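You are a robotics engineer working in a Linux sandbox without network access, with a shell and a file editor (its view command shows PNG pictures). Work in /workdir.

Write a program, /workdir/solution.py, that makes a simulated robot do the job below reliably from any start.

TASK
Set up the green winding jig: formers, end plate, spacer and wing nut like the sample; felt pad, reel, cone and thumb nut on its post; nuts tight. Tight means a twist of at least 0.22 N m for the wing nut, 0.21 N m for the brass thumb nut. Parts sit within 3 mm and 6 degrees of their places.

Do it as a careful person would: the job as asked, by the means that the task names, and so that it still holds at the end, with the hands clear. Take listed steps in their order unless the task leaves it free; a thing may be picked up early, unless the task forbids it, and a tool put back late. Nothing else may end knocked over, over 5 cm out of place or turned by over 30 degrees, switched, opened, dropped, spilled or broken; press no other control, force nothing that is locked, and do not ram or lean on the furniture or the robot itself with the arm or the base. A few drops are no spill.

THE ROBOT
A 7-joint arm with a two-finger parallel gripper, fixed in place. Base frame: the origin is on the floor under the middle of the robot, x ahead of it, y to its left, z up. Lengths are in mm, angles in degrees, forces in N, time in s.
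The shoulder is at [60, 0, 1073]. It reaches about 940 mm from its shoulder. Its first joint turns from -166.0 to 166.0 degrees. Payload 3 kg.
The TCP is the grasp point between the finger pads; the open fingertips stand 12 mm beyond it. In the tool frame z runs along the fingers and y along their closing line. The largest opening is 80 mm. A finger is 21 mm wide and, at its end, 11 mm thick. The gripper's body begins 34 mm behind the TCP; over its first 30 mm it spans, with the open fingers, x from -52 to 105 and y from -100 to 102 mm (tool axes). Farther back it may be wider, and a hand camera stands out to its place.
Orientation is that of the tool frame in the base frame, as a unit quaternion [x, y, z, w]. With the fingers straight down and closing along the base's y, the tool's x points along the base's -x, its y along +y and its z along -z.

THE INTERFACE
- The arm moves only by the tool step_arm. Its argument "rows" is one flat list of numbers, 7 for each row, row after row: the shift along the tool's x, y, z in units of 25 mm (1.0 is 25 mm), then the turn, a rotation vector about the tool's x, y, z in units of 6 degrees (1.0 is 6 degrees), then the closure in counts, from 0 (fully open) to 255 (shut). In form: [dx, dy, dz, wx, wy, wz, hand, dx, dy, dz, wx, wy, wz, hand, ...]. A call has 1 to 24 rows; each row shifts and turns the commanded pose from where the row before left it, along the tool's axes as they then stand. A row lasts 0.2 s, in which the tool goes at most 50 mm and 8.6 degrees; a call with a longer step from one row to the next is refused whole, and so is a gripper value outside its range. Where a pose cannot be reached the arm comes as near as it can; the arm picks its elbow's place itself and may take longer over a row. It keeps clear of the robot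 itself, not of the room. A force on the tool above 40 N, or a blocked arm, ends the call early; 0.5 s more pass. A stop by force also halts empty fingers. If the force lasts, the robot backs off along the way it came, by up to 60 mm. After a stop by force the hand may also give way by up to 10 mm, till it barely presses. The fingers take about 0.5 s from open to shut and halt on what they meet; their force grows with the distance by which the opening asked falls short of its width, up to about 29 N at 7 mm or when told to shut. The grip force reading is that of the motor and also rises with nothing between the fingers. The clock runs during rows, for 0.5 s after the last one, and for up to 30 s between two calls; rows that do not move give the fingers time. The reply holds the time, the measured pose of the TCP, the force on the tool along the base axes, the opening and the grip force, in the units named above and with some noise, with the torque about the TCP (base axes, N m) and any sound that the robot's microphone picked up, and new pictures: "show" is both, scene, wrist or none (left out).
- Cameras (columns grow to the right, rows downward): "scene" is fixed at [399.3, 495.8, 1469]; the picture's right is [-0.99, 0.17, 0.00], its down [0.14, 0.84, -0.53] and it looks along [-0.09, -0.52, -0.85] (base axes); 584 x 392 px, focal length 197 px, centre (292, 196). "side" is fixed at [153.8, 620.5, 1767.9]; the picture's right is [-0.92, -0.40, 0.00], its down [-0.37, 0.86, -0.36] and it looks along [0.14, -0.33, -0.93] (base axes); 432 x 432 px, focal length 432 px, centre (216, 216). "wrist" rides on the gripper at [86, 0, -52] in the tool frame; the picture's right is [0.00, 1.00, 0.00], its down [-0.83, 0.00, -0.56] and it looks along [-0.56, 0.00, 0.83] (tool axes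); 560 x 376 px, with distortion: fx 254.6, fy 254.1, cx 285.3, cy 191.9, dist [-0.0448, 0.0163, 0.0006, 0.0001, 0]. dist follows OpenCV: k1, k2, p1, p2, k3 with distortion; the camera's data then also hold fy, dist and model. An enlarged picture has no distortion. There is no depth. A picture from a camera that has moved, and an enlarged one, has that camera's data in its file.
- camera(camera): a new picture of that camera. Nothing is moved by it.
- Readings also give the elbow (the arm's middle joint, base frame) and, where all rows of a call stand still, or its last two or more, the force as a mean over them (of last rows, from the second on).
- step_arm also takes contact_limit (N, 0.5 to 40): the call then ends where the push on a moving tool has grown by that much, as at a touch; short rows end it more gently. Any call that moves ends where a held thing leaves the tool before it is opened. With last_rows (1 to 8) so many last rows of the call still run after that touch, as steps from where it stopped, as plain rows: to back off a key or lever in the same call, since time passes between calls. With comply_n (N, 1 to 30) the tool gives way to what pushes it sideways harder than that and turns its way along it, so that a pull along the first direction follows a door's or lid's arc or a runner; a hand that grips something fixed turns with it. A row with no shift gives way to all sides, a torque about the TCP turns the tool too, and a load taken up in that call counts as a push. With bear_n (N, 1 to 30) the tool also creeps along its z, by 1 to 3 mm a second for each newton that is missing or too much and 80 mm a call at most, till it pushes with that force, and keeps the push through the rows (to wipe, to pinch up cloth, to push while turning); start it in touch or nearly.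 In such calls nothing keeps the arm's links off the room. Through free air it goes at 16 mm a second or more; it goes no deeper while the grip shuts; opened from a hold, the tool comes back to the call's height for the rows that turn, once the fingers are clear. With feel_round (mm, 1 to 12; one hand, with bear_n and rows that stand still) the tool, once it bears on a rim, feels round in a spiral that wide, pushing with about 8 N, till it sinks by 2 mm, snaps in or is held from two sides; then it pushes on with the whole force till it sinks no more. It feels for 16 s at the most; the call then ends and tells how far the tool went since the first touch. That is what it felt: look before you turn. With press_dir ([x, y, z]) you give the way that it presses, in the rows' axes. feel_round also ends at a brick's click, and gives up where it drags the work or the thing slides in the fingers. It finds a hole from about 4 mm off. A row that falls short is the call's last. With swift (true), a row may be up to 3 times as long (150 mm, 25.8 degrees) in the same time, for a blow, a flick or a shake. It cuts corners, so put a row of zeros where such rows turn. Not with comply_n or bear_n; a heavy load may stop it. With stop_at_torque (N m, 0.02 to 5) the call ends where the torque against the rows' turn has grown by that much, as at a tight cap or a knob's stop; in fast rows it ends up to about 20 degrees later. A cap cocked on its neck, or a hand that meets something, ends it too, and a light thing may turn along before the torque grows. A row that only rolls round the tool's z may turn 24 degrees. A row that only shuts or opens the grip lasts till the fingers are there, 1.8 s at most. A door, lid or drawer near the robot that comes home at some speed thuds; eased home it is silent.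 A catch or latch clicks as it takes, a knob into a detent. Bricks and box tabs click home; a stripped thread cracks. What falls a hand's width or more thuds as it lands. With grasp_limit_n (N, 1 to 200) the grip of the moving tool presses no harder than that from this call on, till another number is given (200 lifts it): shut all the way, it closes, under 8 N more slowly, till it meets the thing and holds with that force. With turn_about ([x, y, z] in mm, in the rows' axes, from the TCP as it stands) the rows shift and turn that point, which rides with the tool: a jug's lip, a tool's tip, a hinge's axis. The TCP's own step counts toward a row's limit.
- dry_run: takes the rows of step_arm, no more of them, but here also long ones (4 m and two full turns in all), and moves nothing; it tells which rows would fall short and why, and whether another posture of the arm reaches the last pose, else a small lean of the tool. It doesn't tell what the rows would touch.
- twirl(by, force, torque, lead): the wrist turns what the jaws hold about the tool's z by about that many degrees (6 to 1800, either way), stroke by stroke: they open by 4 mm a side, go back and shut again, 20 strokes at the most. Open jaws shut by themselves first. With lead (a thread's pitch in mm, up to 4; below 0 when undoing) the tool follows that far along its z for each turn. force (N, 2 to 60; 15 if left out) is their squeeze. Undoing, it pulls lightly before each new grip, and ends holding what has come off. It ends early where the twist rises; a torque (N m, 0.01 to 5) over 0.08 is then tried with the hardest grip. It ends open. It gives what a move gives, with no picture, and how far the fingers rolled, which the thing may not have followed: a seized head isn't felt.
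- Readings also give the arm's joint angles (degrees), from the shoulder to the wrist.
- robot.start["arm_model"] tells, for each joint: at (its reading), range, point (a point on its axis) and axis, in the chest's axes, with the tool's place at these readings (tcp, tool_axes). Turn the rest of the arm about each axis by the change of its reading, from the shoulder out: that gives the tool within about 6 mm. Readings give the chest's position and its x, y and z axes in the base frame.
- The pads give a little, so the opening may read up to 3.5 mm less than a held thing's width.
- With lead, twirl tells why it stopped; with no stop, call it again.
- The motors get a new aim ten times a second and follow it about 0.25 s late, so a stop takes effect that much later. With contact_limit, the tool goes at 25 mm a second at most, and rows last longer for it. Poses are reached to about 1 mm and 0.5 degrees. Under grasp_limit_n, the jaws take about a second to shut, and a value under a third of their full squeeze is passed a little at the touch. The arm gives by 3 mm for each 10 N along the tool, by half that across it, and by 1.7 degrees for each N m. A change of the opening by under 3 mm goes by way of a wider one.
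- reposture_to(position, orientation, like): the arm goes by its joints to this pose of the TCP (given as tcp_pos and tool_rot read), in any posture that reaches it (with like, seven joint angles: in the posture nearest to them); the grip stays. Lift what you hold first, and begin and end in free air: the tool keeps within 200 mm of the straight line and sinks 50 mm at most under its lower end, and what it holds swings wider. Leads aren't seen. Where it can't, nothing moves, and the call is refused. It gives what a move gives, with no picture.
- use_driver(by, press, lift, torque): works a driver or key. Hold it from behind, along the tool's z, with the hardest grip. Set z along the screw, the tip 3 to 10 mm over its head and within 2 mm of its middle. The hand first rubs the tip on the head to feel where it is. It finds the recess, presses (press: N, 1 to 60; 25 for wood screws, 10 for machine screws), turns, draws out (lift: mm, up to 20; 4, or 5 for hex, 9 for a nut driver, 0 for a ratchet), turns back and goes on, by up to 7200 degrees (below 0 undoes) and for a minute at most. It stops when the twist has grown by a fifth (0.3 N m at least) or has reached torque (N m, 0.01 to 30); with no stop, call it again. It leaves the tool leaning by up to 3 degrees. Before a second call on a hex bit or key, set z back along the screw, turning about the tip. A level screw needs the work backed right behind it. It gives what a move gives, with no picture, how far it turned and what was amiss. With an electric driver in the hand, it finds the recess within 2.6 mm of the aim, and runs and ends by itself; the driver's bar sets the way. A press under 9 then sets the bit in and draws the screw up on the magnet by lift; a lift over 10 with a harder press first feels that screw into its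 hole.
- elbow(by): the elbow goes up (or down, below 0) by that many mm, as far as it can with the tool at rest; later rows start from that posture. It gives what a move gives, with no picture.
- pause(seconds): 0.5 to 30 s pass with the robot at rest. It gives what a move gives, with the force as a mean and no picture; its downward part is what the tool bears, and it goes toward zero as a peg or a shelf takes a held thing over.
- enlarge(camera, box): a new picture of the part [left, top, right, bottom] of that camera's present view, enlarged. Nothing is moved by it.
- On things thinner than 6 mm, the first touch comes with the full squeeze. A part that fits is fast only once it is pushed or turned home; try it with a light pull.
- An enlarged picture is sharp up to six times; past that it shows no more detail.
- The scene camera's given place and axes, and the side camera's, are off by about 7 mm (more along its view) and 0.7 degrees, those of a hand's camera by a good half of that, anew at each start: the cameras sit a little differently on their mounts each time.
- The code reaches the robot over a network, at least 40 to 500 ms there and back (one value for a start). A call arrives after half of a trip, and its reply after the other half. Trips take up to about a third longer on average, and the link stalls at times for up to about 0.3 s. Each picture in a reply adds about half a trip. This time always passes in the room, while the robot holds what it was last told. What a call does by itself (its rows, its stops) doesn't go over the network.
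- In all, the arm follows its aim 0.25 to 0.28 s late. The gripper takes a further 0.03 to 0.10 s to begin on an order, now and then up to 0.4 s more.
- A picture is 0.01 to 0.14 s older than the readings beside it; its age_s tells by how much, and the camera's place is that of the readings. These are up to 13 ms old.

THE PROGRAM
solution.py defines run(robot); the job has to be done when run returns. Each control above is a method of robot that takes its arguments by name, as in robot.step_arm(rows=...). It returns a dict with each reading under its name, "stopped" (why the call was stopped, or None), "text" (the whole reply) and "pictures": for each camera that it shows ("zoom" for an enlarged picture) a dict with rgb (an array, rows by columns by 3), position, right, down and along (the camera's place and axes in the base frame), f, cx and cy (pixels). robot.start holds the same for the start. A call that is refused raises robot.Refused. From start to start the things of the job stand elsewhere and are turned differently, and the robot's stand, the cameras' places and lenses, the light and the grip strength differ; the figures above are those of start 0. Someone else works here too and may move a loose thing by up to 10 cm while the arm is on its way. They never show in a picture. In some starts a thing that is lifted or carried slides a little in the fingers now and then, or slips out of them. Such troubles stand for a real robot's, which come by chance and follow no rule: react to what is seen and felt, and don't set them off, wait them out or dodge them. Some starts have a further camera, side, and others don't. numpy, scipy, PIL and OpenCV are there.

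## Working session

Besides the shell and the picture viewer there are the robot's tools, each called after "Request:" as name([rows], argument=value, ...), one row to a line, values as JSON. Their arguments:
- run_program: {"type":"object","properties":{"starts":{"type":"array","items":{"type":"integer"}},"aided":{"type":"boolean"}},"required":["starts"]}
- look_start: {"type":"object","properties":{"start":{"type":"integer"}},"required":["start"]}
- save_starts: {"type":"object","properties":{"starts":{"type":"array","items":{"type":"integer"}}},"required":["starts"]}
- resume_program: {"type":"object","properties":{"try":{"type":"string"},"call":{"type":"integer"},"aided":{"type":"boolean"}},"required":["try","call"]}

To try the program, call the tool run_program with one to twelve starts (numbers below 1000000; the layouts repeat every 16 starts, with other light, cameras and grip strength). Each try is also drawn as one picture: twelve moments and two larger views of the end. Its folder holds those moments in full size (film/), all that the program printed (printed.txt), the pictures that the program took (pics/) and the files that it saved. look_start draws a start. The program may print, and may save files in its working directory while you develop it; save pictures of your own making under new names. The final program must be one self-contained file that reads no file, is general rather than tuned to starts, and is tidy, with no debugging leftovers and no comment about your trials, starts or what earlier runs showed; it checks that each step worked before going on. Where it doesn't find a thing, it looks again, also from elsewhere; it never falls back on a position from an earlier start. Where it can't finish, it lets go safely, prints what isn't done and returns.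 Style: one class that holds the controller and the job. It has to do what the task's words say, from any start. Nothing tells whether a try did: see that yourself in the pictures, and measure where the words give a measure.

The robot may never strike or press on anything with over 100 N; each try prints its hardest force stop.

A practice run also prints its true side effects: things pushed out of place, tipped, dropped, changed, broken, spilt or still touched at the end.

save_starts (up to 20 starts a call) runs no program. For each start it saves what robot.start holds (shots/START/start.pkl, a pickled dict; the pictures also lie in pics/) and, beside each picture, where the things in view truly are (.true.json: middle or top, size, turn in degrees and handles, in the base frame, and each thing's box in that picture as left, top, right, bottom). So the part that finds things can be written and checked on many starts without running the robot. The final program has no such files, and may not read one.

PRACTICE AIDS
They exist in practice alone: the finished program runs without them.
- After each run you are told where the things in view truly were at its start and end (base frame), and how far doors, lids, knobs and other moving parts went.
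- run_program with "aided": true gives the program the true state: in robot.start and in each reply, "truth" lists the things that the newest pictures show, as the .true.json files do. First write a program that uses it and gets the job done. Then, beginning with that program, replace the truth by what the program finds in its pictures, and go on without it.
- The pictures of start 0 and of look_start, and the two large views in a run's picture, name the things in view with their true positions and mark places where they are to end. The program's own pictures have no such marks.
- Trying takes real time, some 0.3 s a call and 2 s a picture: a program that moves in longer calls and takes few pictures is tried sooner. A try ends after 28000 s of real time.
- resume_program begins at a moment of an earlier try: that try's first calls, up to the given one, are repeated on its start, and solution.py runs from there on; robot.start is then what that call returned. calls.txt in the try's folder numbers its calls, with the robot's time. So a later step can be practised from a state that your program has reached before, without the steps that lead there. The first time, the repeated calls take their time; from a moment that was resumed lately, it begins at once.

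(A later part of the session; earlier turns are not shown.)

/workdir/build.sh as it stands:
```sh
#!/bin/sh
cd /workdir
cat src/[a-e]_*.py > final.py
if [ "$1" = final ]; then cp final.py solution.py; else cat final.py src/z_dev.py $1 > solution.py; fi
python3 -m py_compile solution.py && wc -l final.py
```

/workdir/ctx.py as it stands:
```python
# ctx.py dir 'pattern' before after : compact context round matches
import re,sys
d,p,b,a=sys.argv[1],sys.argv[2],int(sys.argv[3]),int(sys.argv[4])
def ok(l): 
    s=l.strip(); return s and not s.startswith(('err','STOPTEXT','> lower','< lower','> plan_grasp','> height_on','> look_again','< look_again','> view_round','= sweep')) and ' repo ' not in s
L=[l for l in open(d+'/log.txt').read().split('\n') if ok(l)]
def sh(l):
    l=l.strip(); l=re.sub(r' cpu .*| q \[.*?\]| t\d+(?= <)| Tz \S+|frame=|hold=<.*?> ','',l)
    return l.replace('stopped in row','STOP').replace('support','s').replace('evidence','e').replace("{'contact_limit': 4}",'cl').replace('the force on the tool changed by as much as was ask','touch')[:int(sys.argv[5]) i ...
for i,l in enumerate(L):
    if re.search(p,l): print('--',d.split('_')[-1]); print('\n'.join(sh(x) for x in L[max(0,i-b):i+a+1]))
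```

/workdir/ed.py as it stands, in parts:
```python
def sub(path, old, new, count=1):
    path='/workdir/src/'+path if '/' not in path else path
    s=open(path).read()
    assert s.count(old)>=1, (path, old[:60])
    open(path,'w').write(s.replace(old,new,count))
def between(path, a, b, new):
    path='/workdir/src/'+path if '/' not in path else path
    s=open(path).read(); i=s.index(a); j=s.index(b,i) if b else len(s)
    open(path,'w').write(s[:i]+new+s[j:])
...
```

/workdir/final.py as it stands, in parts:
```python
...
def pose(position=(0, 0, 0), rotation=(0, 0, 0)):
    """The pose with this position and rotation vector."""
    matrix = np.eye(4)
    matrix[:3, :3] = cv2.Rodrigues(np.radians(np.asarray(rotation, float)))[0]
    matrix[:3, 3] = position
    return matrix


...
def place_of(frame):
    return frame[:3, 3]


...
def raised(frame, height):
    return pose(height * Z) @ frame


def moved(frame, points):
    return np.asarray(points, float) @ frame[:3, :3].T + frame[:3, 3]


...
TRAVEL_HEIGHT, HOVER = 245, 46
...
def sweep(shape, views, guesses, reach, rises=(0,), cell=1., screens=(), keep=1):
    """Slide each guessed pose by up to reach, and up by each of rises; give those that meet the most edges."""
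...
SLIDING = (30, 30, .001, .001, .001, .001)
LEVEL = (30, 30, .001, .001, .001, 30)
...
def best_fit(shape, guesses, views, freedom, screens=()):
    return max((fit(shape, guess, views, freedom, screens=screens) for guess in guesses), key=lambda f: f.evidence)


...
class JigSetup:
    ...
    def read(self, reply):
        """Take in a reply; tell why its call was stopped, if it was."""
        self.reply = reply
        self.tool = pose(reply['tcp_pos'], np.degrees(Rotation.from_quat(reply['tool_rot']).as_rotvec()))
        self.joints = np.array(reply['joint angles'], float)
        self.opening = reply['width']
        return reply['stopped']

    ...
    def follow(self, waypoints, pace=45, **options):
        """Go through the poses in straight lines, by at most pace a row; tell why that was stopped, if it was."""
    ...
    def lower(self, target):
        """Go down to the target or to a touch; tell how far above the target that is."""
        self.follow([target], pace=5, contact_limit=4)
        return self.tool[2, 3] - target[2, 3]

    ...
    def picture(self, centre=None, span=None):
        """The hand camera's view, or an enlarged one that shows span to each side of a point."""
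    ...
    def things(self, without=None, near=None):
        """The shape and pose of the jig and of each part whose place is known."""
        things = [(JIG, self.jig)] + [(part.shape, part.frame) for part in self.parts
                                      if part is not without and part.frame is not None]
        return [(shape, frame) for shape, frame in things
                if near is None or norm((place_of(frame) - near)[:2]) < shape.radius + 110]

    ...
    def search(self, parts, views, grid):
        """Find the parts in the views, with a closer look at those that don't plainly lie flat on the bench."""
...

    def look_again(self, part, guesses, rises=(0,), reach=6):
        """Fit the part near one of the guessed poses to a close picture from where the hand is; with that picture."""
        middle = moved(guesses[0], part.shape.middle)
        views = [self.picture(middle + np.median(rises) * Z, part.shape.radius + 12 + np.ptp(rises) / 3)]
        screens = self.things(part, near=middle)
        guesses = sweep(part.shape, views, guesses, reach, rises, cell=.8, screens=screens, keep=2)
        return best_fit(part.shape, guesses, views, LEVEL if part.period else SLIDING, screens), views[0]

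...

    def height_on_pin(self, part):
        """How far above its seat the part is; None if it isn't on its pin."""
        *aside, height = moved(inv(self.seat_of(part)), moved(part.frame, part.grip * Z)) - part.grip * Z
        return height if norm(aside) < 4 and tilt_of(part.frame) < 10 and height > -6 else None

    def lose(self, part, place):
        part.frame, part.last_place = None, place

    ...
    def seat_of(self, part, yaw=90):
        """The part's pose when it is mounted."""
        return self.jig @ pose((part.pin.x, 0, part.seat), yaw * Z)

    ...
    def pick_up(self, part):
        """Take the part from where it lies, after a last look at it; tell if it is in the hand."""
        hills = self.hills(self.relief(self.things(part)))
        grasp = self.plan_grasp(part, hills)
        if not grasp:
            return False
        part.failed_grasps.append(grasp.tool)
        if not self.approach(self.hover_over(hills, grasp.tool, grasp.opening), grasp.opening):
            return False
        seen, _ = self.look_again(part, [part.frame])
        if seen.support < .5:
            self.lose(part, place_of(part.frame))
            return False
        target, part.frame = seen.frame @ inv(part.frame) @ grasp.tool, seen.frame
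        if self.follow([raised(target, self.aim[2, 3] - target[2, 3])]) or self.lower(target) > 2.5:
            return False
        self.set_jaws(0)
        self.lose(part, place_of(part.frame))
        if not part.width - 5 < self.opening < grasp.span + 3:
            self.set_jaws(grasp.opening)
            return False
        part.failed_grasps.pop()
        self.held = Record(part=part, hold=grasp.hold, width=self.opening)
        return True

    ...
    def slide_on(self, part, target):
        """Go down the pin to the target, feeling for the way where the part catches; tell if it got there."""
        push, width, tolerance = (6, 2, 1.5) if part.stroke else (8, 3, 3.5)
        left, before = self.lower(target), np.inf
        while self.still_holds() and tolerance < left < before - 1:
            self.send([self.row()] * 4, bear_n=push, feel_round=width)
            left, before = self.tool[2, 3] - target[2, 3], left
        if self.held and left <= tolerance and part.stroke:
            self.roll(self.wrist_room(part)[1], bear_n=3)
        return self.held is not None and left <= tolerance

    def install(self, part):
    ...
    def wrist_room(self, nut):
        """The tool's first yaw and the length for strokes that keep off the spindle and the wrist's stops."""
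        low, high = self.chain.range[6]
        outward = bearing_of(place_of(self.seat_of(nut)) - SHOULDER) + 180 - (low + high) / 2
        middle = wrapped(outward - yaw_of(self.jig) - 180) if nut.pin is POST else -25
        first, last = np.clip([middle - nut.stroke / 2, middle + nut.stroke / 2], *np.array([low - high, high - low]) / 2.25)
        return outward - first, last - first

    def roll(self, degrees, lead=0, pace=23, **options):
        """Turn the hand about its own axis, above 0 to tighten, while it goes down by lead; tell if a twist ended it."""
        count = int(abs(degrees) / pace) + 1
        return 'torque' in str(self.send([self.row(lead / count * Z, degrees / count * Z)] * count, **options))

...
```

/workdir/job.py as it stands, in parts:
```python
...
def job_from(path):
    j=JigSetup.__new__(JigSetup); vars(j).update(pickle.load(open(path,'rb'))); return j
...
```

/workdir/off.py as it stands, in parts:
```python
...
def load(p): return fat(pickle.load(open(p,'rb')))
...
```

View /workdir/tmp/vv.png

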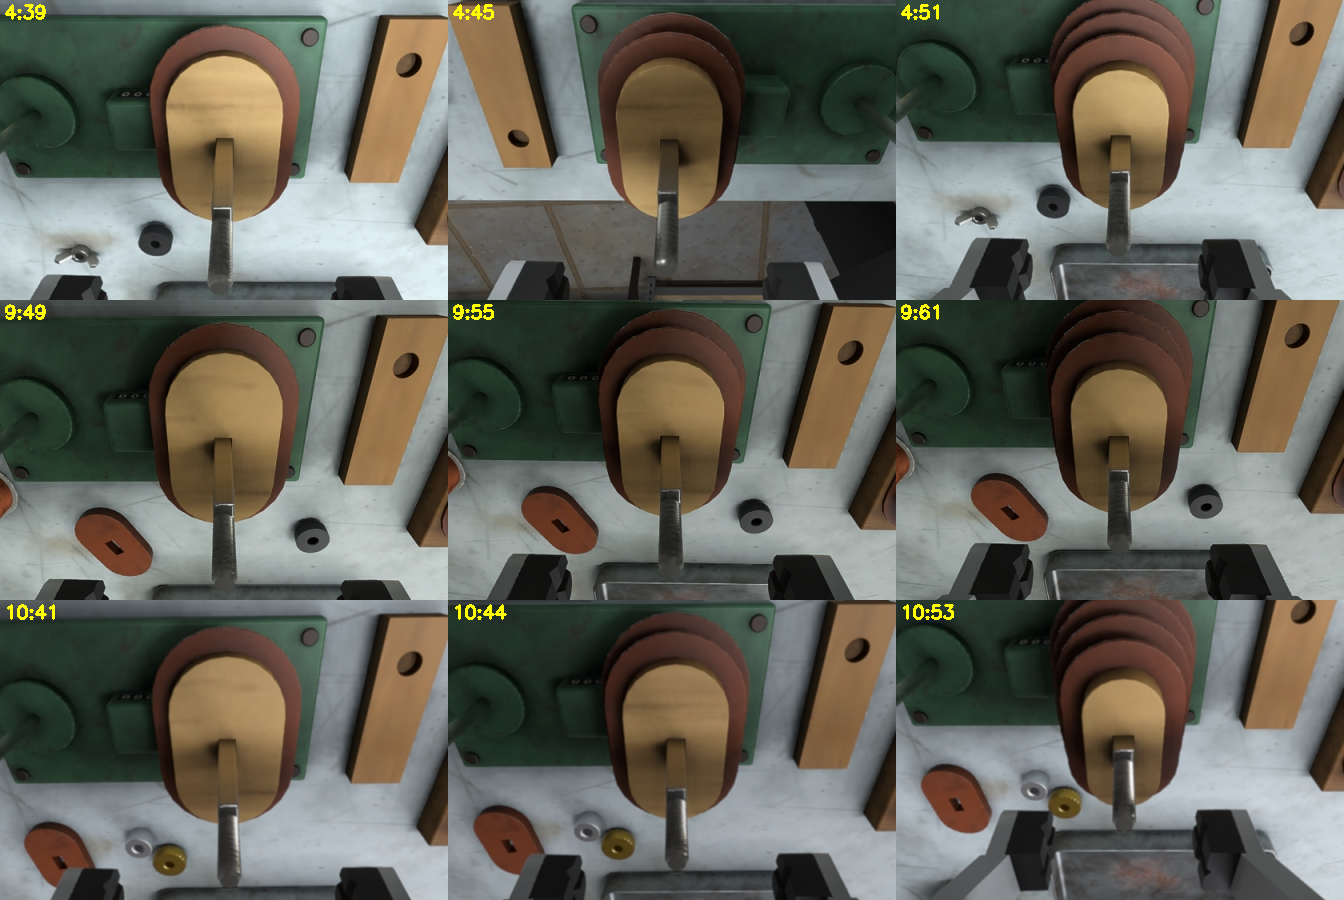

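```bash
cd /workdir && cat job.py; cat > tmp/lap.py <<'EOF'
exec(open('/workdir/job.py').read())
import re
cases=[]
for d in sorted(glob.glob('/workdir/runs/025_start*')):
    L=open(d+'/log.txt').read().split('\n')
    states=sorted(glob.glob(d+'/state_*.pkl'),key=lambda p:int(p[:-4].split('_')[-1]))
    n=0
    for i,l in enumerate(L):
        m=re.match(r'\s*#(\d+)',l)
        if m: n=int(m[1])
        if '> look_at_pin' in l:
            name=l.split('look_at_pin')[1].strip()
            j=i
            while '< look_again' not in L[j]: j+=1
            v=int(re.search(r'view(\d+)',L[j])[1]); s=float(re.search(r'support=([\d.]+)',L[j])[1])
            st=[p for p in states if int(p[:-4].split('_')[-1])<=n][-1]
            h=L[j+2].split()[2] if 'height_on_pin' in L[j+2] else None
            cases.append((d,name,v,s,h,st))
pickle.dump(cases,open('/workdir/tmp/lap_cases.pkl','wb'))
print(len(cases))
EOF
python3 tmp/lap.py
```

```text
# offline JigSetup from a state pickle
exec(open('/workdir/off.py').read())
exec(''.join(open(f).read() for f in sorted(glob.glob('/workdir/src/[cde]_*.py'))))
def job_from(path):
    j=JigSetup.__new__(JigSetup); vars(j).update(pickle.load(open(path,'rb'))); return j
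def first_state(d): return sorted(glob.glob(d+'/state_*.pkl'),key=lambda p:int(p.split('_')[-1][:-4]))[0]
def map_image(j):
    im=cv2.applyColorMap(np.clip(j.clutter*1.7,0,255).astype(np.uint8),cv2.COLORMAP_JET); im[j.clutter==0]=200; im[j.worktop==0]=90
    for sh,fr in j.things():
        for so in sh.solids: cv2.polylines(im,[cv2.convexHull(cells(j.grid,moved(fr,np.vstack(so))).astype(np.int32))],True,(0,0,0))
    return im[::-1]
110
```

```bash
cd /workdir && cat > tmp/lap2.py <<'EOF'
exec(open('/workdir/job.py').read())
cases=pickle.load(open('/workdir/tmp/lap_cases.pkl','rb'))
from collections import defaultdict
R=defaultdict(list)
for d,name,v,s,h,st in cases:
    j=job_from(st); V=load('%s/v%03d.pkl'%(d,v)); view=V['view']; view.rgb=view.rgb/V['white']
    part=[p for p in j.parts if p.name==name][0]
    t=time.process_time()
    yaws = range(0, 180, 10) if part.stroke and part.period else [90]
    guesses=[raised(j.seat_of(part,y),hh) for y in yaws for hh in range(0,15,2)]
    screens=j.things(part,near=place_of(guesses[0]))
    g=sweep(part.shape,[view],guesses,3,cell=.8,screens=screens,keep=3)
    f=best_fit(part.shape,g,[view],(1,1,10,.001,.001,30 if part.period else .001),screens)
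    o=moved(inv(j.seat_of(part)),place_of(f.frame))
    R[name].append('%s:%.2f/%s→%.2f/%.1f(%.1f)'%(d.split('start')[1],s,h and '%.1f'%float(h),f.support,o[2],norm(o[:2])))
    R[name+'t']=[round(time.process_time()-t,1)]
for k,v in R.items(): print(k,*v)
EOF
python3 tmp/lap2.py
```

```text
largest former 0:0.79/-0.1→0.85/0.1(0.3) 10:0.81/0.7→0.81/-0.1(0.6) 14:0.49/None→0.86/-0.4(0.3) 15:0.53/4.2→0.86/0.1(0.4) 2:0.57/3.1→0.86/0.0(0.1) 4:0.37/None→0.83/-0.2(0.4) 9:0.36/None→0.88/-0.3(0.2)
largest formert 0.1
large former 0:0.75/1.5→0.84/-0.2(0.6) 10:0.47/None→0.76/-0.4(0.7) 14:0.65/-1.2→0.81/-0.3(0.1) 15:0.50/3.5→0.86/0.4(0.6) 2:0.54/2.2→0.81/-0.0(0.1) 4:0.38/None→0.83/-0.1(0.5) 9:0.49/None→0.81/-0.1(0.3)
large formert 0.1
small former 0:0.48/None→0.84/0.2(0.8) 10:0.77/0.1→0.78/0.4(0.1) 14:0.81/-0.1→0.81/-0.1(0.2) 15:0.83/1.2→0.84/0.7(0.4) 2:0.79/0.4→0.79/0.1(0.6) 4:0.52/2.8→0.81/-0.2(0.5) 9:0.51/3.4→0.82/-0.2(0.4)
small formert 0.1
smallest former 0:0.64/2.6→0.84/0.0(0.5) 10:0.56/2.3→0.80/-0.2(0.5) 14:0.60/2.6→0.83/-0.2(0.8) 15:0.53/4.2→0.83/0.6(1.0) 2:0.65/-1.3→0.79/-0.3(0.3) 4:0.78/-0.4→0.82/-0.1(0.1) 9:0.54/2.8→0.82/-0.4(0.5)
smallest formert 0.2
end plate 0:0.91/0.6→0.93/-0.4(0.7) 10:0.54/1.8→0.91/-1.3(0.4) 14:0.89/-0.4→0.91/-0.6(0.4) 15:0.58/2.8→0.92/-0.9(0.9) 2:0.81/-1.1→0.91/-0.8(0.3) 4:0.83/0.0→0.94/-0.9(0.4) 9:0.94/-0.8→0.94/-1.0(0.5)
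end platet 0.1
spacer 0:0.94/-0.4→0.97/0.1(0.4) 10:0.84/0.6→0.95/-0.0(0.7) 14:0.83/-0.1→0.94/0.0(0.3) 15:0.87/0.1→0.93/0.5(0.4) 2:0.89/-0.9→0.89/-1.1(0.3) 4:0.87/-0.6→0.94/0.1(0.9) 9:0.92/-0.3→0.91/-0.8(0.5)
spacert 0.1
wing nut 0:0.85/6.4→0.86/7.5(0.9) 0:0.83/1.8→0.88/3.8(2.0) 0:0.89/-1.0→0.89/0.1(0.9) 10:0.83/6.3→0.86/7.4(1.1) 10:0.82/0.9→0.87/2.5(1.3) 10:0.86/-0.6→0.90/1.3(1.6) 14:0.84/5.9→0.87/7.3(1.0) 14:0.92/2.0→0.92/2.8(0.7) 14:0.88/-1.6→0.89/0.3(1.6) 15:0.85/6.9→0.87/7.2(0.3) 15:0.84/0.8→0.83/4.1(2.7) 15:0.88/-0.7→0.89/1.0(1.4) 2:0.80/5.9→0.87/7.1(0.7) 2:0.87/1.3→0.88/2.8(1.2) 2:0.90/-0.9→0.90/0.7(1.3) 4:0.82/6.3→0.92/7.6(0.8) 4:0.89/1.3→0.92/3.1(1.5) 4:0.90/-0.4→0.91/0.8(1.0) 9:0.87/6.1→0.87/7.6(1.2) 9:0.87/1.2→0.88/3.4(1.8) 9:0.91/-0.9→0.91/0.3(1.0)
wing nutt 1.3
felt pad 0:0.95/-0.8→0.87/-0.3(0.5) 10:0.74/-0.7→0.95/-0.9(0.3) 14:0.91/-0.7→0.96/-1.1(0.4) 15:0.68/0.1→0.97/-0.6(0.7) 2:0.88/-1.4→0.96/-0.8(0.3) 4:0.71/-0.6→0.97/-0.7(0.4) 9:0.74/-1.2→0.74/1.0(1.5)
felt padt 0.2
reel 0:0.72/0.3→0.83/-0.5(2.6) 10:0.69/0.1→0.77/-0.2(1.3) 14:0.66/-0.1→0.82/-0.7(0.4) 15:0.71/-0.4→0.81/-0.1(0.4) 2:0.68/0.4→0.83/-0.5(0.4) 4:0.81/-2.9→0.84/-0.3(1.8) 9:0.79/-0.2→0.81/-0.5(1.1)
reelt 0.2
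cone 0:0.81/0.6→0.97/0.2(0.5) 10:0.86/-0.7→0.92/-0.7(0.4) 14:0.84/-0.8→0.97/-0.3(0.4) 15:0.92/0.8→0.95/0.2(0.4) 2:0.91/-0.4→0.91/-0.2(0.3) 4:0.63/1.1→0.95/-0.5(0.8) 9:0.84/0.6→0.98/-0.2(0.8)
conet 0.2
thumb nut 0:0.70/6.7→0.74/5.5(0.8) 0:0.71/1.8→0.78/-0.8(2.2) 0:0.74/-0.1→0.77/-1.7(1.3) 10:0.74/7.1→0.73/4.6(1.7) 10:0.81/0.8→0.81/-1.0(1.4) 10:0.68/-0.3→0.80/-2.0(1.2) 14:0.55/7.8→0.77/4.2(1.9) 14:0.75/-0.2→0.76/-1.3(0.8) 14:0.71/-0.2→0.78/-2.1(1.3) 14:0.61/0.4→0.78/-2.1(1.1) 14:0.65/0.0→0.78/-2.0(1.3) 15:0.49/None→0.73/5.2(1.6) 15:0.76/2.6→0.76/-1.1(3.1) 15:0.60/1.0→0.79/-1.9(1.7) 2:0.58/6.6→0.75/4.6(1.1) 2:0.64/1.4→0.80/-0.4(1.3) 2:0.62/-0.1→0.80/-2.2(1.2) 4:0.65/6.7→0.72/5.3(0.9) 4:0.74/1.2→0.74/0.6(0.5) 4:0.61/0.3→0.79/-2.0(1.2) 4:0.72/-0.3→0.77/-1.4(0.7) 4:0.61/0.5→0.79/-1.8(1.0) 9:0.60/6.9→0.76/4.6(1.1) 9:0.79/1.3→0.78/-1.3(1.8) 9:0.66/-0.2→0.78/-2.2(1.4) 9:0.68/-0.3→0.79/-2.5(1.6)
thumb nutt 0.2
```

```bash
cd /workdir && sed -e "s/g=sweep(part.shape,\[view\],guesses,3,cell=.8,screens=screens,keep=3)/g=sweep(part.shape,[view],guesses,3,cell=.8,screens=screens,keep=2)/" -e "s/(1,1,10,.001,.001,30 if part.period else .001)/LEVEL if part.period else SLIDING/" -e "s/    o=moved(inv(j.seat_of(part)),place_of(f.frame))/    eye=place_of(view.frame); ray=moved(f.frame,part.shape.middle)-eye; fr=pose(ray*((place_of(j.seat_of(part))-eye)[:2]@ray[:2]\/(ray[:2]@ray[:2])-1))@f.frame; o=moved(inv(j.seat_of(part)),place_of(fr))/" tmp/lap2.py > tmp/lap3.py; python3 tmp/lap3.py | sed 's/→/>/g' | cut -c1-700; python3 ctx.py runs/025_start0 '> install reel' 0 75
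```

```text
largest former 0:0.79/-0.1>0.85/0.4(0.2) 10:0.81/0.7>0.81/0.7(0.5) 14:0.49/None>0.85/-0.2(0.3) 15:0.53/4.2>0.85/0.6(0.2) 2:0.57/3.1>0.85/-0.0(0.1) 4:0.37/None>0.82/0.5(0.3) 9:0.36/None>0.86/0.3(0.2)
largest formert 0.1
large former 0:0.75/1.5>0.83/0.8(0.1) 10:0.47/None>0.75/0.7(0.5) 14:0.65/-1.2>0.80/-0.1(0.1) 15:0.50/3.5>0.84/1.0(0.4) 2:0.54/2.2>0.81/0.1(0.1) 4:0.38/None>0.83/0.7(0.2) 9:0.49/None>0.81/0.0(0.3)
large formert 0.1
small former 0:0.48/None>0.83/1.1(0.6) 10:0.77/0.1>0.77/0.1(0.1) 14:0.81/-0.1>0.81/-0.1(0.2) 15:0.83/1.2>0.73/2.1(0.3) 2:0.79/0.4>0.79/0.4(0.5) 4:0.52/2.8>0.81/0.5(0.3) 9:0.51/3.4>0.81/0.3(0.3)
small formert 0.1
smallest former 0:0.64/2.6>0.83/0.3(0.4) 10:0.56/2.3>0.79/-0.2(0.5) 14:0.60/2.6>0.82/0.7(0.4) 15:0.53/4.2>0.82/1.5(0.3) 2:0.65/-1.3>0.78/-0.4(0.3) 4:0.78/-0.4>0.83/0.1(0.0) 9:0.54/2.8>0.81/0.2(0.4)
smallest formert 0.1
end plate 0:0.91/0.6>0.91/0.6(0.3) 10:0.54/1.8>0.77/-0.2(0.3) 14:0.89/-0.4>0.87/-0.0(0.3) 15:0.58/2.8>0.85/0.7(0.1) 2:0.81/-1.1>0.82/-0.2(0.2) 4:0.83/0.0>0.83/0.0(0.1) 9:0.94/-0.8>0.85/-0.2(0.5)
end platet 0.1
spacer 0:0.94/-0.4>0.88/-0.2(0.1) 10:0.84/0.6>0.84/0.6(0.5) 14:0.83/-0.1>0.94/-0.3(0.2) 15:0.87/0.1>0.87/0.1(0.0) 2:0.89/-0.9>0.86/-0.9(0.1) 4:0.87/-0.6>0.94/-0.8(0.5) 9:0.92/-0.3>0.88/-0.1(0.2)
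spacert 0.1
wing nut 0:0.85/6.4>0.85/6.4(0.1) 0:0.83/1.8>0.87/1.5(0.1) 0:0.89/-1.0>0.89/-1.0(0.0) 10:0.83/6.3>0.87/6.2(0.5) 10:0.82/0.9>0.86/1.0(0.6) 10:0.86/-0.6>0.89/-0.7(0.4) 14:0.84/5.9>0.86/6.0(0.4) 14:0.92/2.0>0.92/2.0(0.1) 14:0.88/-1.6>0.89/-1.5(0.5) 15:0.85/6.9>0.85/6.9(0.2) 15:0.84/0.8>0.84/0.9(0.5) 15:0.88/-0.7>0.88/-0.7(0.3) 2:0.80/5.9>0.86/6.1(0.0) 2:0.87/1.3>0.86/1.4(0.4) 2:0.90/-0.9>0.90/-1.0(0.2) 4:0.82/6.3>0.89/6.5(0.2) 4:0.89/1.3>0.91/1.4(0.2) 4:0.90/-0.4>0.89/-0.4(0.0) 9:0.87/6.1>0.87/6.1(0.4) 9:0.87/1.2>0.88/1.1(0.3) 9:0.91/-0.9>0.91/-0.9(0.4)
wing nutt 1.1
felt pad 0:0.95/-0.8>0.86/-1.0(0.3) 10:0.74/-0.7>0.89/-1.1(0.2) 14:0.91/-0.7>0.79/-0.5(0.4) 15:0.68/0.1>0.92/-0.8(0.7) 2:0.88/-1.4>0.88/-1.4(0.1) 4:0.71/-0.6>0.88/-0.9(0.5) 9:0.74/-1.2>0.73/-1.2(0.5)
felt padt 0.1
reel 0:0.72/0.3>0.80/-0.1(2.6) 10:0.69/0.1>0.76/-0.2(1.3) 14:0.66/-0.1>0.78/-1.0(0.2) 15:0.71/-0.4>0.81/-0.6(0.1) 2:0.68/0.4>0.81/-0.4(0.4) 4:0.81/-2.9>0.83/-2.7(0.5) 9:0.79/-0.2>0.79/-0.2(1.0)
reelt 0.2
cone 0:0.81/0.6>0.85/1.0(0.1) 10:0.86/-0.7>0.91/-0.5(0.4) 14:0.84/-0.8>0.97/-0.7(0.0) 15:0.92/0.8>0.83/1.0(0.0) 2:0.91/-0.4>0.77/-0.1(0.2) 4:0.63/1.1>0.78/0.7(0.6) 9:0.84/0.6>0.81/1.0(0.4)
conet 0.1
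thumb nut 0:0.70/6.7>0.74/6.6(0.0) 0:0.71/1.8>0.77/1.6(0.3) 0:0.74/-0.1>0.70/0.0(0.1) 10:0.74/7.1>0.74/7.1(0.1) 10:0.81/0.8>0.79/0.7(0.2) 10:0.68/-0.3>0.73/-0.4(0.3) 14:0.55/7.8>0.77/6.9(0.0) 14:0.75/-0.2>0.75/-0.2(0.1) 14:0.71/-0.2>0.71/-0.2(0.1) 14:0.61/0.4>0.71/-0.5(0.3) 14:0.65/0.0>0.70/-0.2(0.2) 15:0.49/None>0.72/7.4(0.6) 15:0.76/2.6>0.76/2.6(0.5) 15:0.60/1.0>0.71/0.3(0.5) 2:0.58/6.6>0.76/6.2(0.0) 2:0.64/1.4>0.80/1.1(0.2) 2:0.62/-0.1>0.71/-0.7(0.2) 4:0.65/6.7>0.72/6.4(0.2) 4:0.74/1.2>0.74/1.2(0.2) 4:0.61/0.3>0.73/-0.5(0.0) 4:0.72/-0.3>0.72/-0.4(0.0) 4:0.61/0.5>0.72/-0.4(0.0) 9:0.60/6.9>0.75/6.3(0.4) 9:0.79/1.3>0.74/0.9(0.0) 9:0.66/-0.2>0.71/-0.3(0.2) 9:0.68/-0.3>0.71/-0.4(0.1)
thumb nutt 0.1
-- start0
> install reel
< height_on_pin None
> pick_up reel
< plan_grasp {tool=<597.3 316.4 802.2 y-150.8 t0.0> span=54.23 opening=68.23 cost=2.83}
#307 step 4  <246.6 517.8 1006.0 y-9.8 t0.5> F [0.4, 0.0, -1.3] w 56.4 0.1
#309 step 1  <597.3 316.6 1005.3 y-150.9 t0.3> F [-0.3, 0.0, 0.4] w 67.6 0.1
#310 step 4  <597.1 317.5 849.9 y-150.9 t0.1> F [-1.1, -0.6, 0.4] w 67.6 0.0
= fit [view73] {<603.1 319.0 760.2 y134.2 t0.0> s=0.76 e=213.90}
#312 step 1  <597.1 316.3 848.9 y-150.9 t0.1> F [-0.7, -1.5, 0.0] w 67.6 0.0
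#313 step 10 cl <597.5 316.6 802.4 y-150.9 t0.1> F [0.2, -0.3, -0.4] w 67.6 0.0
#314 step 1  <597.5 316.6 802.6 y-150.9 t0.2> F [0.9, 0.7, 0.9] w 51.9 29.2
< pick_up True
> put_on_pin
> yaw_for_pin reel
< yaw_for_pin 70
> carry <247.4 511.2 901.7 y-80.0 t0.0> array
#315 step 17  <244.9 511.0 921.0 y-80.0 t0.2> F [0.4, 0.1, -3.1] w 51.9 29.1
< carry True
> measure_hold
= fit [view74] {<-5.7 0.2 -42.5 y-75.0 t0.0> s=0.80 e=215.03}
= fit [view74] {<-5.7 0.2 -42.5 y-75.0 t0.0> s=0.79 e=214.48}
= fit [view74] {<-14.6 -0.4 -49.0 y-75.1 t1.2> s=0.54 e=96.36}
= fit [view74] {<-15.8 0.0 -46.4 y-75.1 t6.5> s=0.57 e=109.78}
= fit [view74] {<-18.4 0.3 -48.2 y-75.1 t10.6> s=0.60 e=124.45}
= fit [view74] {<-5.7 0.2 -42.5 y-74.9 t0.2> s=0.80 e=216.99}
< measure_hold True
#317 step 2  <246.1 510.6 902.6 y-80.2 t0.2> F [0.1, -0.8, -3.5] w 51.9 28.9
> slide_on reel <247.2 511.5 830.7 y-80.0 t0.0>
#318 step 15 cl <247.0 511.1 834.3 y-80.2 t0.2> F [0.1, 0.3, -1.5] w 52.2 28.6 STOP 15: touch
#319 step 4 {'bear_n': 8, 'feel_round': 3} <244.5 511.8 832.9 y-80.0 t0.2> F [1.0, -0.3, 5.4] w 52.2 28.8
< slide_on True
< put_on_pin True
#320 step 1  <244.4 511.6 833.1 y-79.9 t0.1> F [-0.5, -0.1, -0.4] w 65.9 0.0
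> look_at_pin reel
#321 step 4  <243.2 511.1 875.8 y-80.5 t0.0> F [0.2, 0.7, 1.3] w 65.9 0.0
= fit [view75] {<243.9 516.2 789.2 y-135.0 t0.0> s=0.72 e=189.43}
< height_on_pin 0.31
< look_at_pin None
< height_on_pin 0.31
< install True
> install cone
< height_on_pin None
> pick_up cone
< plan_grasp {tool=<470.6 386.2 779.2 y0.5 t0.0> span=28.00 opening=42.00 cost=0.00}
#323 step 4  <243.8 510.3 1000.8 y-80.3 t0.2> F [1.3, -0.5, 0.0] w 65.9 0.1
#325 step 1  <470.5 385.8 1004.6 y0.5 t0.1> F [0.3, 0.0, 0.2] w 42.0 0.0
#326 step 5  <472.1 387.0 826.7 y0.5 t0.1> F [0.5, 1.0, 1.4] w 42.0 0.1
= fit [view76] {<470.3 386.4 760.2 y0.5 t0.0> s=0.95 e=98.11}
#328 step 1  <471.0 387.0 826.5 y0.5 t0.1> F [0.5, -0.6, -0.4] w 42.0 0.1
#329 step 10 cl <470.2 386.3 778.2 y0.5 t0.1> F [-0.4, 0.3, -0.1] w 42.0 0.1
#330 step 1  <470.0 386.3 778.6 y0.5 t0.1> F [0.4, -0.4, -0.7] w 26.4 29.0
< pick_up True
> put_on_pin
> yaw_for_pin cone
< yaw_for_pin 220
> carry <246.4 517.1 878.7 y-5.0 t0.0> array
#331 step 13  <246.7 516.9 898.2 y-5.0 t0.0> F [0.3, -1.1, 0.3] w 26.1 28.2
< carry True
> measure_hold
= fit [view77] {<-0.2 -0.6 -18.7 y-0.0 t0.0> s=0.95 e=66.12}
= fit [view77] {<-0.2 -0.6 -18.7 y-0.0 t0.0> s=0.95 e=66.12}
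= fit [view77] {<-0.2 -0.6 -18.7 y-0.0 t0.0> s=0.95 e=66.18}
= fit [view77] {<-0.1 -0.6 -18.6 y-0.0 t0.0> s=0.95 e=66.19}
= fit [view77] {<1.0 -0.6 -18.2 y-0.0 t19.5> s=0.56 e=24.93}
= fit [view77] {<-0.2 -0.6 -18.7 y-0.0 t0.0> s=0.95 e=66.17}
< measure_hold True
#333 step 2  <246.3 518.0 879.0 y-4.9 t0.1> F [0.2, 0.3, 0.0] w 26.1 29.8
> slide_on cone <246.6 517.7 844.9 y-5.0 t0.0>
#334 step 7 cl <246.7 517.3 872.5 y-4.9 t0.0> F [-0.2, 0.6, -0.4] w 26.1 29.3 STOP 3: touche
#335 step 4 {'bear_n': 8, 'feel_round': 3} <246.2 517.1 850.9 y-5.2 t0.8> F [-0.3, 0.7, 0.9] w 26.1 29.0 STOP 4: it sank and bears agai
#336 step 4 {'bear_n': 8, 'feel_round': 3} <245.9 517.0 850.9 y-5.4 t1.5> F [0.0, 2.4, 0.3] w 26.1 28.9 STOP 4: it sank and bears again
< slide_on False
#337 step 3  <245.2 516.6 894.7 y-5.3 t1.4> F [0.3, -0.4, -1.1] w 26.1 28.6
> measure_hold
= fit [view78] {<0.4 -0.5 -18.0 y-0.0 t0.0> s=0.95 e=65.51}
= fit [view78] {<0.5 -0.5 -18.0 y-0.0 t0.0> s=0.95 e=65.44}
```

```bash
cd /workdir && cat > tmp/so.py <<'EOF'
import re,sys,glob,numpy as np
from collections import defaultdict
R=defaultdict(list)
for d in sys.argv[1:]:
    L=open(d+'/log.txt').read().split('\n')
    for i,l in enumerate(L):
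        if '> slide_on' in l:
            m=re.search(r'slide_on (.*) <(\S+) (\S+) (\S+)',l); T=np.array([float(x) for x in m.groups()[1:]]); out=[]
            j=i+1
            while '< slide_on' not in L[j]:
                k=re.search(r'#\d+ step \d+ (\{.*?\})? .*?<(\S+) (\S+) (\S+) .*F \[(\S+), (\S+), (\S+)\]',L[j])
                if k:
                    p=np.array([float(x) for x in k.groups()[1:4]])-T
                    kind='f' if 'feel' in L[j] else 'c' if 'contact' in L[j] else 'b' if 'bear' in L[j] else 'r'
                    out.append('%s%.1f(%.1f)'%(kind,p[2],np.hypot(*p[:2])))
                j+=1
            R[m[1]].append(d.split('start')[1]+':'+' '.join(out)+('' if 'True' in L[j] else ' FAIL'))
for k,v in R.items(): print(k.upper(),' | '.join(v))
EOF
python3 tmp/so.py runs/025_start*
```

```text
LARGEST FORMER 0:c46.3(0.3) f-2.6(0.6) | 10:c46.3(0.1) f-2.4(1.1) | 14:c15.9(0.4) f-2.9(0.4) | 15:c15.3(0.3) f-2.3(0.8) | 2:c-0.2(0.5) | 4:c1.4(0.4) | 9:c15.0(0.4) f-3.0(0.4)
LARGE FORMER 0:c14.7(0.6) f-2.5(0.7) | 10:c15.1(0.5) f-2.5(1.1) | 14:c16.5(0.7) f-2.8(0.9) | 15:c45.3(1.1) f-2.4(0.9) | 2:c15.9(0.4) f-2.6(0.4) | 4:c17.2(0.2) f-2.5(0.9) | 9:c15.7(0.4) f-3.1(0.4)
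SMALL FORMER 0:c8.7(0.2) f-2.4(0.7) | 10:c-1.3(0.5) | 14:c31.6(0.7) f-2.8(0.4) | 15:c0.9(0.9) | 2:c45.6(0.4) f-2.7(1.1) | 4:c46.6(0.7) f-2.4(0.4) | 9:c0.5(0.4)
SMALLEST FORMER 0:c47.3(0.9) f-2.6(0.4) | 10:c15.7(0.4) f-2.6(1.2) | 14:c-1.1(0.8) | 15:c47.3(1.1) f-2.5(1.5) | 2:c-0.1(0.2) | 4:c-0.3(0.1) | 9:c16.0(0.5) f-3.0(0.4)
END PLATE 0:c5.5(0.7) f0.1(1.2) | 10:c-0.2(0.6) | 14:c35.6(0.6) f0.1(0.6) | 15:c35.5(0.8) f-0.8(2.0) | 2:c9.3(0.6) f3.8(0.8) f3.6(0.7) FAIL | 2:c1.8(0.3) | 4:c35.8(0.8) f-0.3(1.1) | 9:c-0.3(0.8)
SPACER 0:c3.3(0.7) | 10:c24.5(1.2) f-1.0(2.5) | 14:c24.8(1.1) f-0.2(2.6) | 15:c26.8(0.6) f-0.3(1.6) | 2:c25.8(0.5) f-1.1(1.2) | 4:c26.8(1.9) f-0.7(1.4) | 9:c25.5(0.6) f-0.7(1.3)
WING NUT 0:c3.4(1.0) f-0.4(0.6) b-1.1(2.2) | 10:c3.2(1.4) f0.0(0.4) b-0.8(0.4) | 14:c2.1(0.1) f-0.3(1.0) b-1.1(1.5) | 15:c0.4(0.5) b-0.2(0.6) | 2:c3.4(0.6) f0.0(0.5) b-0.7(0.2) | 4:c3.0(0.4) f-0.3(0.7) b-1.0(0.6) | 9:c3.0(0.8) f-0.5(0.6) b-1.1(2.1)
FELT PAD 0:c46.0(0.2) f-1.7(3.6) | 10:c45.0(0.6) f-1.5(2.8) | 14:c44.3(0.2) f-1.7(3.2) | 15:c46.0(1.1) f-1.4(3.9) | 2:c45.7(0.8) f-1.4(1.9) | 4:c44.4(0.4) f-1.4(1.7) | 9:c44.1(0.5) f-2.0(2.0)
REEL 0:c3.6(0.4) f2.2(2.7) | 10:c-0.5(1.0) | 14:c-0.2(0.4) | 15:c0.4(0.6) | 2:c-0.4(0.3) | 4:c-0.4(1.4) | 9:c-0.1(0.9)
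CONE 0:c27.6(0.4) f6.0(0.7) f6.0(1.0) FAIL | 0:c6.7(0.2) f6.6(0.7) FAIL | 0:c6.3(0.6) f6.3(0.5) FAIL | 0:c6.1(0.1) f6.5(0.5) FAIL | 0:c6.2(0.2) f6.0(0.7) FAIL | 0:c17.5(0.9) f0.3(1.2) | 10:c27.7(0.5) f0.1(0.8) | 14:c3.8(0.3) f-0.2(0.9) | 15:c0.6(0.2) | 2:c0.0(0.0) | 4:c6.0(0.4) f0.3(0.6) | 9:c0.5(0.6)
THUMB NUT 0:c3.2(0.4) f-1.1(0.9) b-1.8(2.5) | 10:c2.0(1.7) f-1.8(1.2) b-2.2(4.0) | 14:c0.3(0.7) b-0.9(1.7) | 15:c4.7(0.6) f0.2(1.1) b-0.7(3.2) | 2:c2.7(0.6) f-1.5(0.9) b-2.2(2.6) | 4:c4.3(1.2) f-1.2(1.5) b-1.8(2.7) | 9:c3.7(0.8) f-0.3(0.2) b-1.3(0.2)
```

```bash
cd /workdir && cat > tmp/e1.py <<'EOF'
from ed import *
sub(C,'''        self.follow([target], pace=5, contact_limit=4)
        return''','''        stopped = self.follow([target], pace=5, contact_limit=4)
        if 'force' in str(stopped) and self.tool[2, 3] > target[2, 3] + 1.5:
            self.follow([target], pace=5, contact_limit=4)
        return''')
sub(C,'"""Go down to the target or to a touch; tell how far above the target that is."""','"""Go down to the target or to a touch that is felt twice; tell how far above the target that is."""')
between(D,'    def look_again(self','    def height_on_pin','''    def look_again(self, part, guesses, reach):
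        """Fit the part near one of the guessed poses to a close picture from where the hand is; with that picture."""
        middles = np.array([moved(guess, part.shape.middle) for guess in guesses])
        views = [self.picture(middles.mean(0), part.shape.radius + 12 + np.ptp(middles[:, 2]) / 3)]
        screens = self.things(part, near=middles[0])
        guesses = sweep(part.shape, views, guesses, reach, cell=.8, screens=screens, keep=2)
        return best_fit(part.shape, guesses, views, LEVEL if part.period else SLIDING, screens), views[0]

    def look_at_pin(self, part):
        """Draw the open hand up from the part on its pin, and measure how high the part is from the slanting view."""
        seat = place_of(self.seat_of(part))
        self.follow([raised(self.aim, HOVER)], pace=15)
        yaws = range(0, 180, 10) if part.stroke and part.period else [90]
        guesses = [raised(self.seat_of(part, yaw), height) for yaw in yaws for height in range(0, 15, 2)]
        seen, view = self.look_again(part, guesses, reach=3)
        eye = place_of(view.frame)
        ray = moved(seen.frame, part.shape.middle) - eye
        part.frame = pose(ray * ((seat - eye)[:2] @ ray[:2] / (ray[:2] @ ray[:2]) - 1)) @ seen.frame
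        if seen.support < .55 or self.height_on_pin(part) is None:
            self.lose(part, seat)

''')
sub(E,"self.look_again(part, [part.frame])","self.look_again(part, [part.frame], reach=6)")
sub(E,'''        if self.held and left <= tolerance and part.stroke:
            self.roll(self.wrist_room(part)[1], bear_n=3)
        return self.held is not None and left <= tolerance
''','''        if not self.held or left > tolerance:
            return False
        if part.stroke:
            self.roll(self.wrist_room(part)[1], bear_n=3)
        elif before < np.inf:
            self.follow([raised(target, left + 1)])
        return True
''')
EOF
cat ed.py; PYTHONPATH=. python3 tmp/e1.py; grep -h STOPTEXT runs/025_start*/log.txt | sed 's/[0-9.]\+/N/g; s/^ *//' | sort | uniq -c | sort -rn | cut -c1-330
```

```text
def sub(path, old, new, count=1):
    path='/workdir/src/'+path if '/' not in path else path
    s=open(path).read()
    assert s.count(old)>=1, (path, old[:60])
    open(path,'w').write(s.replace(old,new,count))
def between(path, a, b, new):
    path='/workdir/src/'+path if '/' not in path else path
    s=open(path).read(); i=s.index(a); j=s.index(b,i) if b else len(s)
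    open(path,'w').write(s[:i]+new+s[j:])
A,B,C,D,E,Z='a_geometry.py b_pictures.py c_arm.py d_find.py e_handle.py z_dev.py'.split()
     79 STOPTEXT stopped in row N: the force on the tool changed by as much as was asked; the commanded pose now lies on the row's line, as far along as the tool got
     61 STOPTEXT stopped in row N: it sank and bears again, or is held from two sides; the commanded pose is now the measured one
     19 STOPTEXT stopped in row N: the torque grew by the amount asked; the commanded pose is now the measured one
      3 STOPTEXT stopped in row N: the held thing left the tool; the commanded pose is now the measured one
```

```bash
cd /workdir && python3 ctx.py runs/025_start15 '> pick_up spacer' 6 8 | head -24; python3 ctx.py runs/025_start2 '> install end plate' 0 95 | grep -v '= fit \[view.. view\|= fit \[view..\] {<.* s=0.[0-4]' | head -90
```

```text
-- start15
< plan_grasp {tool=<724.5 -462.2 777.1 y-159.0 t33.0> span=15.80 opening=29.80 cost=6.44}
< is_in_the_way False
> is_in_the_way spacer
< plan_grasp {tool=<725.8 152.4 774.8 y-1.2 t0.0> span=22.00 opening=36.00 cost=2.52}
< plan_grasp {tool=<725.8 152.4 777.7 y-1.2 t20.0> span=22.00 opening=36.00 cost=9.32}
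< is_in_the_way True
> pick_up spacer
< plan_grasp {tool=<725.8 152.4 774.8 y-1.2 t0.0> span=22.00 opening=36.00 cost=2.52}
#133 step 1  <725.8 151.7 1004.7 y-1.0 t0.2> F [-0.4, -0.2, -0.5] w 35.8 0.1
#134 step 5  <725.9 153.4 821.2 y-1.0 t0.2> F [-0.6, -0.4, 0.3] w 35.8 0.1
= fit [view53] {<721.0 149.9 759.8 y88.8 t0.0> s=0.11 e=-35.18}
< pick_up False
> find spacer
> examine_stacks spacer []
< examine_stacks None
-- start15
< height_on_pin 2.80
< look_at_pin None
< height_on_pin 2.80
< install True
> install spacer
< height_on_pin None
> pick_up spacer
-- start2
> install end plate
< height_on_pin None
> pick_up end plate
< plan_grasp {tool=<808.0 101.0 773.6 y132.0 t0.0> span=58.19 opening=72.19 cost=5.52}
#169 step 3  <689.1 112.3 1005.6 y180.0 t0.2> F [0.0, 0.0, -0.7] w 44.6 0.1
#171 step 1  <807.9 101.0 1004.9 y132.1 t0.1> F [-0.5, -0.2, 0.8] w 71.5 0.1
#172 step 5  <808.0 101.0 819.0 y132.1 t0.2> F [1.4, -0.7, 1.3] w 71.5 0.1
= fit [view49] {<807.8 100.1 760.1 y107.2 t0.0> s=0.77 e=141.84}
#174 step 1  <807.6 99.9 819.3 y131.3 t0.2> F [-0.8, 0.2, 0.4] w 71.5 0.1
#175 step 10 cl <807.8 99.4 785.3 y131.3 t0.3> F [2.1, -0.5, 0.0] w 71.5 0.1 STOP 10: touch
< pick_up False
< height_on_pin None
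> pick_up end plate
< plan_grasp {tool=<807.8 100.1 773.6 y-48.8 t0.0> span=58.19 opening=72.19 cost=7.32}
#176 step 6  <807.5 101.7 1005.3 y131.3 t0.1> F [-0.2, -0.2, -0.3] w 71.5 0.0
#178 step 1  <808.0 100.0 1005.4 y-48.9 t0.3> F [-0.5, 0.6, -0.3] w 71.5 0.2
#179 step 5  <808.3 99.6 819.7 y-48.9 t0.3> F [0.0, 0.8, 0.6] w 71.5 0.0
= fit [view50] {<808.0 100.6 760.1 y107.2 t0.0> s=0.78 e=146.09}
#181 step 1  <808.1 100.9 819.1 y-48.9 t0.3> F [-0.1, -0.2, 0.4] w 71.5 0.0
#182 step 10 cl <808.5 100.6 803.0 y-48.9 t0.2> F [-0.2, -0.3, -0.1] w 71.5 0.1 STOP 5: touche
< pick_up False
< height_on_pin None
> pick_up end plate
< plan_grasp {tool=<811.6 89.0 777.3 y107.2 t30.0> span=46.00 opening=60.00 cost=10.56}
#183 step 6  <807.3 99.1 1006.0 y-48.9 t0.3> F [-0.1, 0.0, -1.1] w 71.5 0.1
#185 step 1  <811.5 88.8 1005.1 y107.1 t30.0> F [-0.2, 0.7, -0.1] w 59.6 0.0
#186 step 5  <812.9 89.1 824.2 y106.9 t30.1> F [-0.1, 0.3, 1.0] w 59.6 0.1
= fit [view51] {<807.6 100.8 760.1 y107.5 t0.0> s=0.79 e=121.49}
#188 step 1  <812.6 89.1 823.7 y107.5 t30.0> F [0.8, -0.6, -0.6] w 59.6 0.0
#189 step 10 cl <811.1 88.9 776.7 y107.5 t30.0> F [0.0, -0.2, 0.2] w 59.6 0.1
#190 step 1  <810.9 89.1 776.4 y107.5 t30.1> F [-0.3, 0.4, -0.3] w 44.8 41.4
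< pick_up True
> set_down
> free_spots end plate
< free_spots array
> carry <759.9 -168.8 777.8 y107.5 t30.0> array
#191 step 12  <760.0 -169.3 835.3 y107.5 t30.1> F [0.2, -0.3, -0.5] w 44.8 40.8
< carry True
#192 step 1  <758.8 -169.0 823.5 y107.5 t30.1> F [0.0, -0.4, -0.9] w 44.8 40.8
#193 step 10 cl <759.8 -169.1 777.4 y107.5 t30.1> F [0.3, -0.5, 0.4] w 44.8 40.6
#194 step 1  <759.8 -169.1 777.4 y107.5 t30.0> F [-0.8, -0.2, 0.1] w 58.8 0.0
> examine end plate [756.3, -157.3, 760.1]
#195 step 6  <760.3 -167.9 1005.6 y107.5 t30.0> F [0.1, 0.0, -0.1] w 58.8 0.1
< view_round [view52 view53 view54]
= fit [view52] {<757.2 -157.4 759.7 y107.3 t2.1> s=0.75 e=145.56}
= fit [view53] {<757.2 -157.4 759.7 y107.3 t2.1> s=0.69 e=128.52}
= fit [view54] {<757.2 -157.4 759.7 y107.3 t2.1> s=0.76 e=149.58}
= has_colour  True
< examine True
< set_down None
< height_on_pin None
> pick_up end plate
< plan_grasp {tool=<757.3 -157.3 773.6 y107.3 t0.0> span=46.00 opening=60.00 cost=0.00}
#203 step 1  <757.5 -156.8 1005.1 y107.5 t0.1> F [0.8, 0.3, -1.6] w 60.0 0.1
#204 step 5  <756.7 -156.6 820.4 y107.5 t0.1> F [0.1, 0.4, 0.4] w 60.0 0.0
< pick_up False
> find end plate
> examine_stacks end plate []
< examine_stacks None
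> view_from_above [[847.3, -157.3, 760.1] [757.3, -67.3, 760.1] [667.3, -157.3, 760.1] [757.3, -247.3, 760.1]]
#206 step 1  <757.2 -156.6 820.2 y107.5 t0.1> F [-0.6, 0.0, 0.7] w 79.5 0.1
#207 step 5  <756.9 -156.0 1005.2 y107.5 t0.1> F [0.3, 0.2, 0.5] w 79.5 0.0
< view_from_above [view56 view57 view58 view59]
> search [end plate] [view56 view57 view58 view59] {matrix=<577.3 -337.3 760.1 y0.0 t0.0> size=[240 240] cell=1.50}
= has_colour  True
< search None
< find True
< height_on_pin None
> pick_up end plate
< plan_grasp {tool=<835.4 -138.6 773.6 y109.2 t0.0> span=46.00 opening=60.00 cost=2.19}
#217 step 1  <835.1 -138.9 1005.6 y109.2 t0.1> F [-0.4, -0.5, 0.8] w 59.6 0.0
#218 step 5  <836.1 -137.8 818.7 y109.2 t0.2> F [-0.3, 0.8, -1.2] w 59.6 0.0
= fit [view60] {<840.3 -152.5 760.1 y108.8 t0.0> s=0.82 e=143.25}
#220 step 1  <835.9 -138.9 819.0 y108.7 t0.1> F [0.0, 0.0, 0.1] w 59.6 0.1
#221 step 10 cl <836.3 -138.7 774.5 y108.7 t0.1> F [0.6, 0.1, -0.5] w 59.6 0.1
#222 step 1  <836.2 -138.6 774.1 y108.7 t0.1> F [-0.8, 0.7, 0.0] w 45.2 41.1
< pick_up True
> put_on_pin
> yaw_for_pin end plate
< yaw_for_pin 90
> carry <677.0 112.2 928.6 y-179.9 t0.0> array
#223 step 16  <676.6 112.4 947.5 y179.9 t0.1> F [-0.9, -0.7, -0.6] w 45.1 40.6
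```

```bash
cd /workdir && ./build.sh
```

```text
1344 final.py
```

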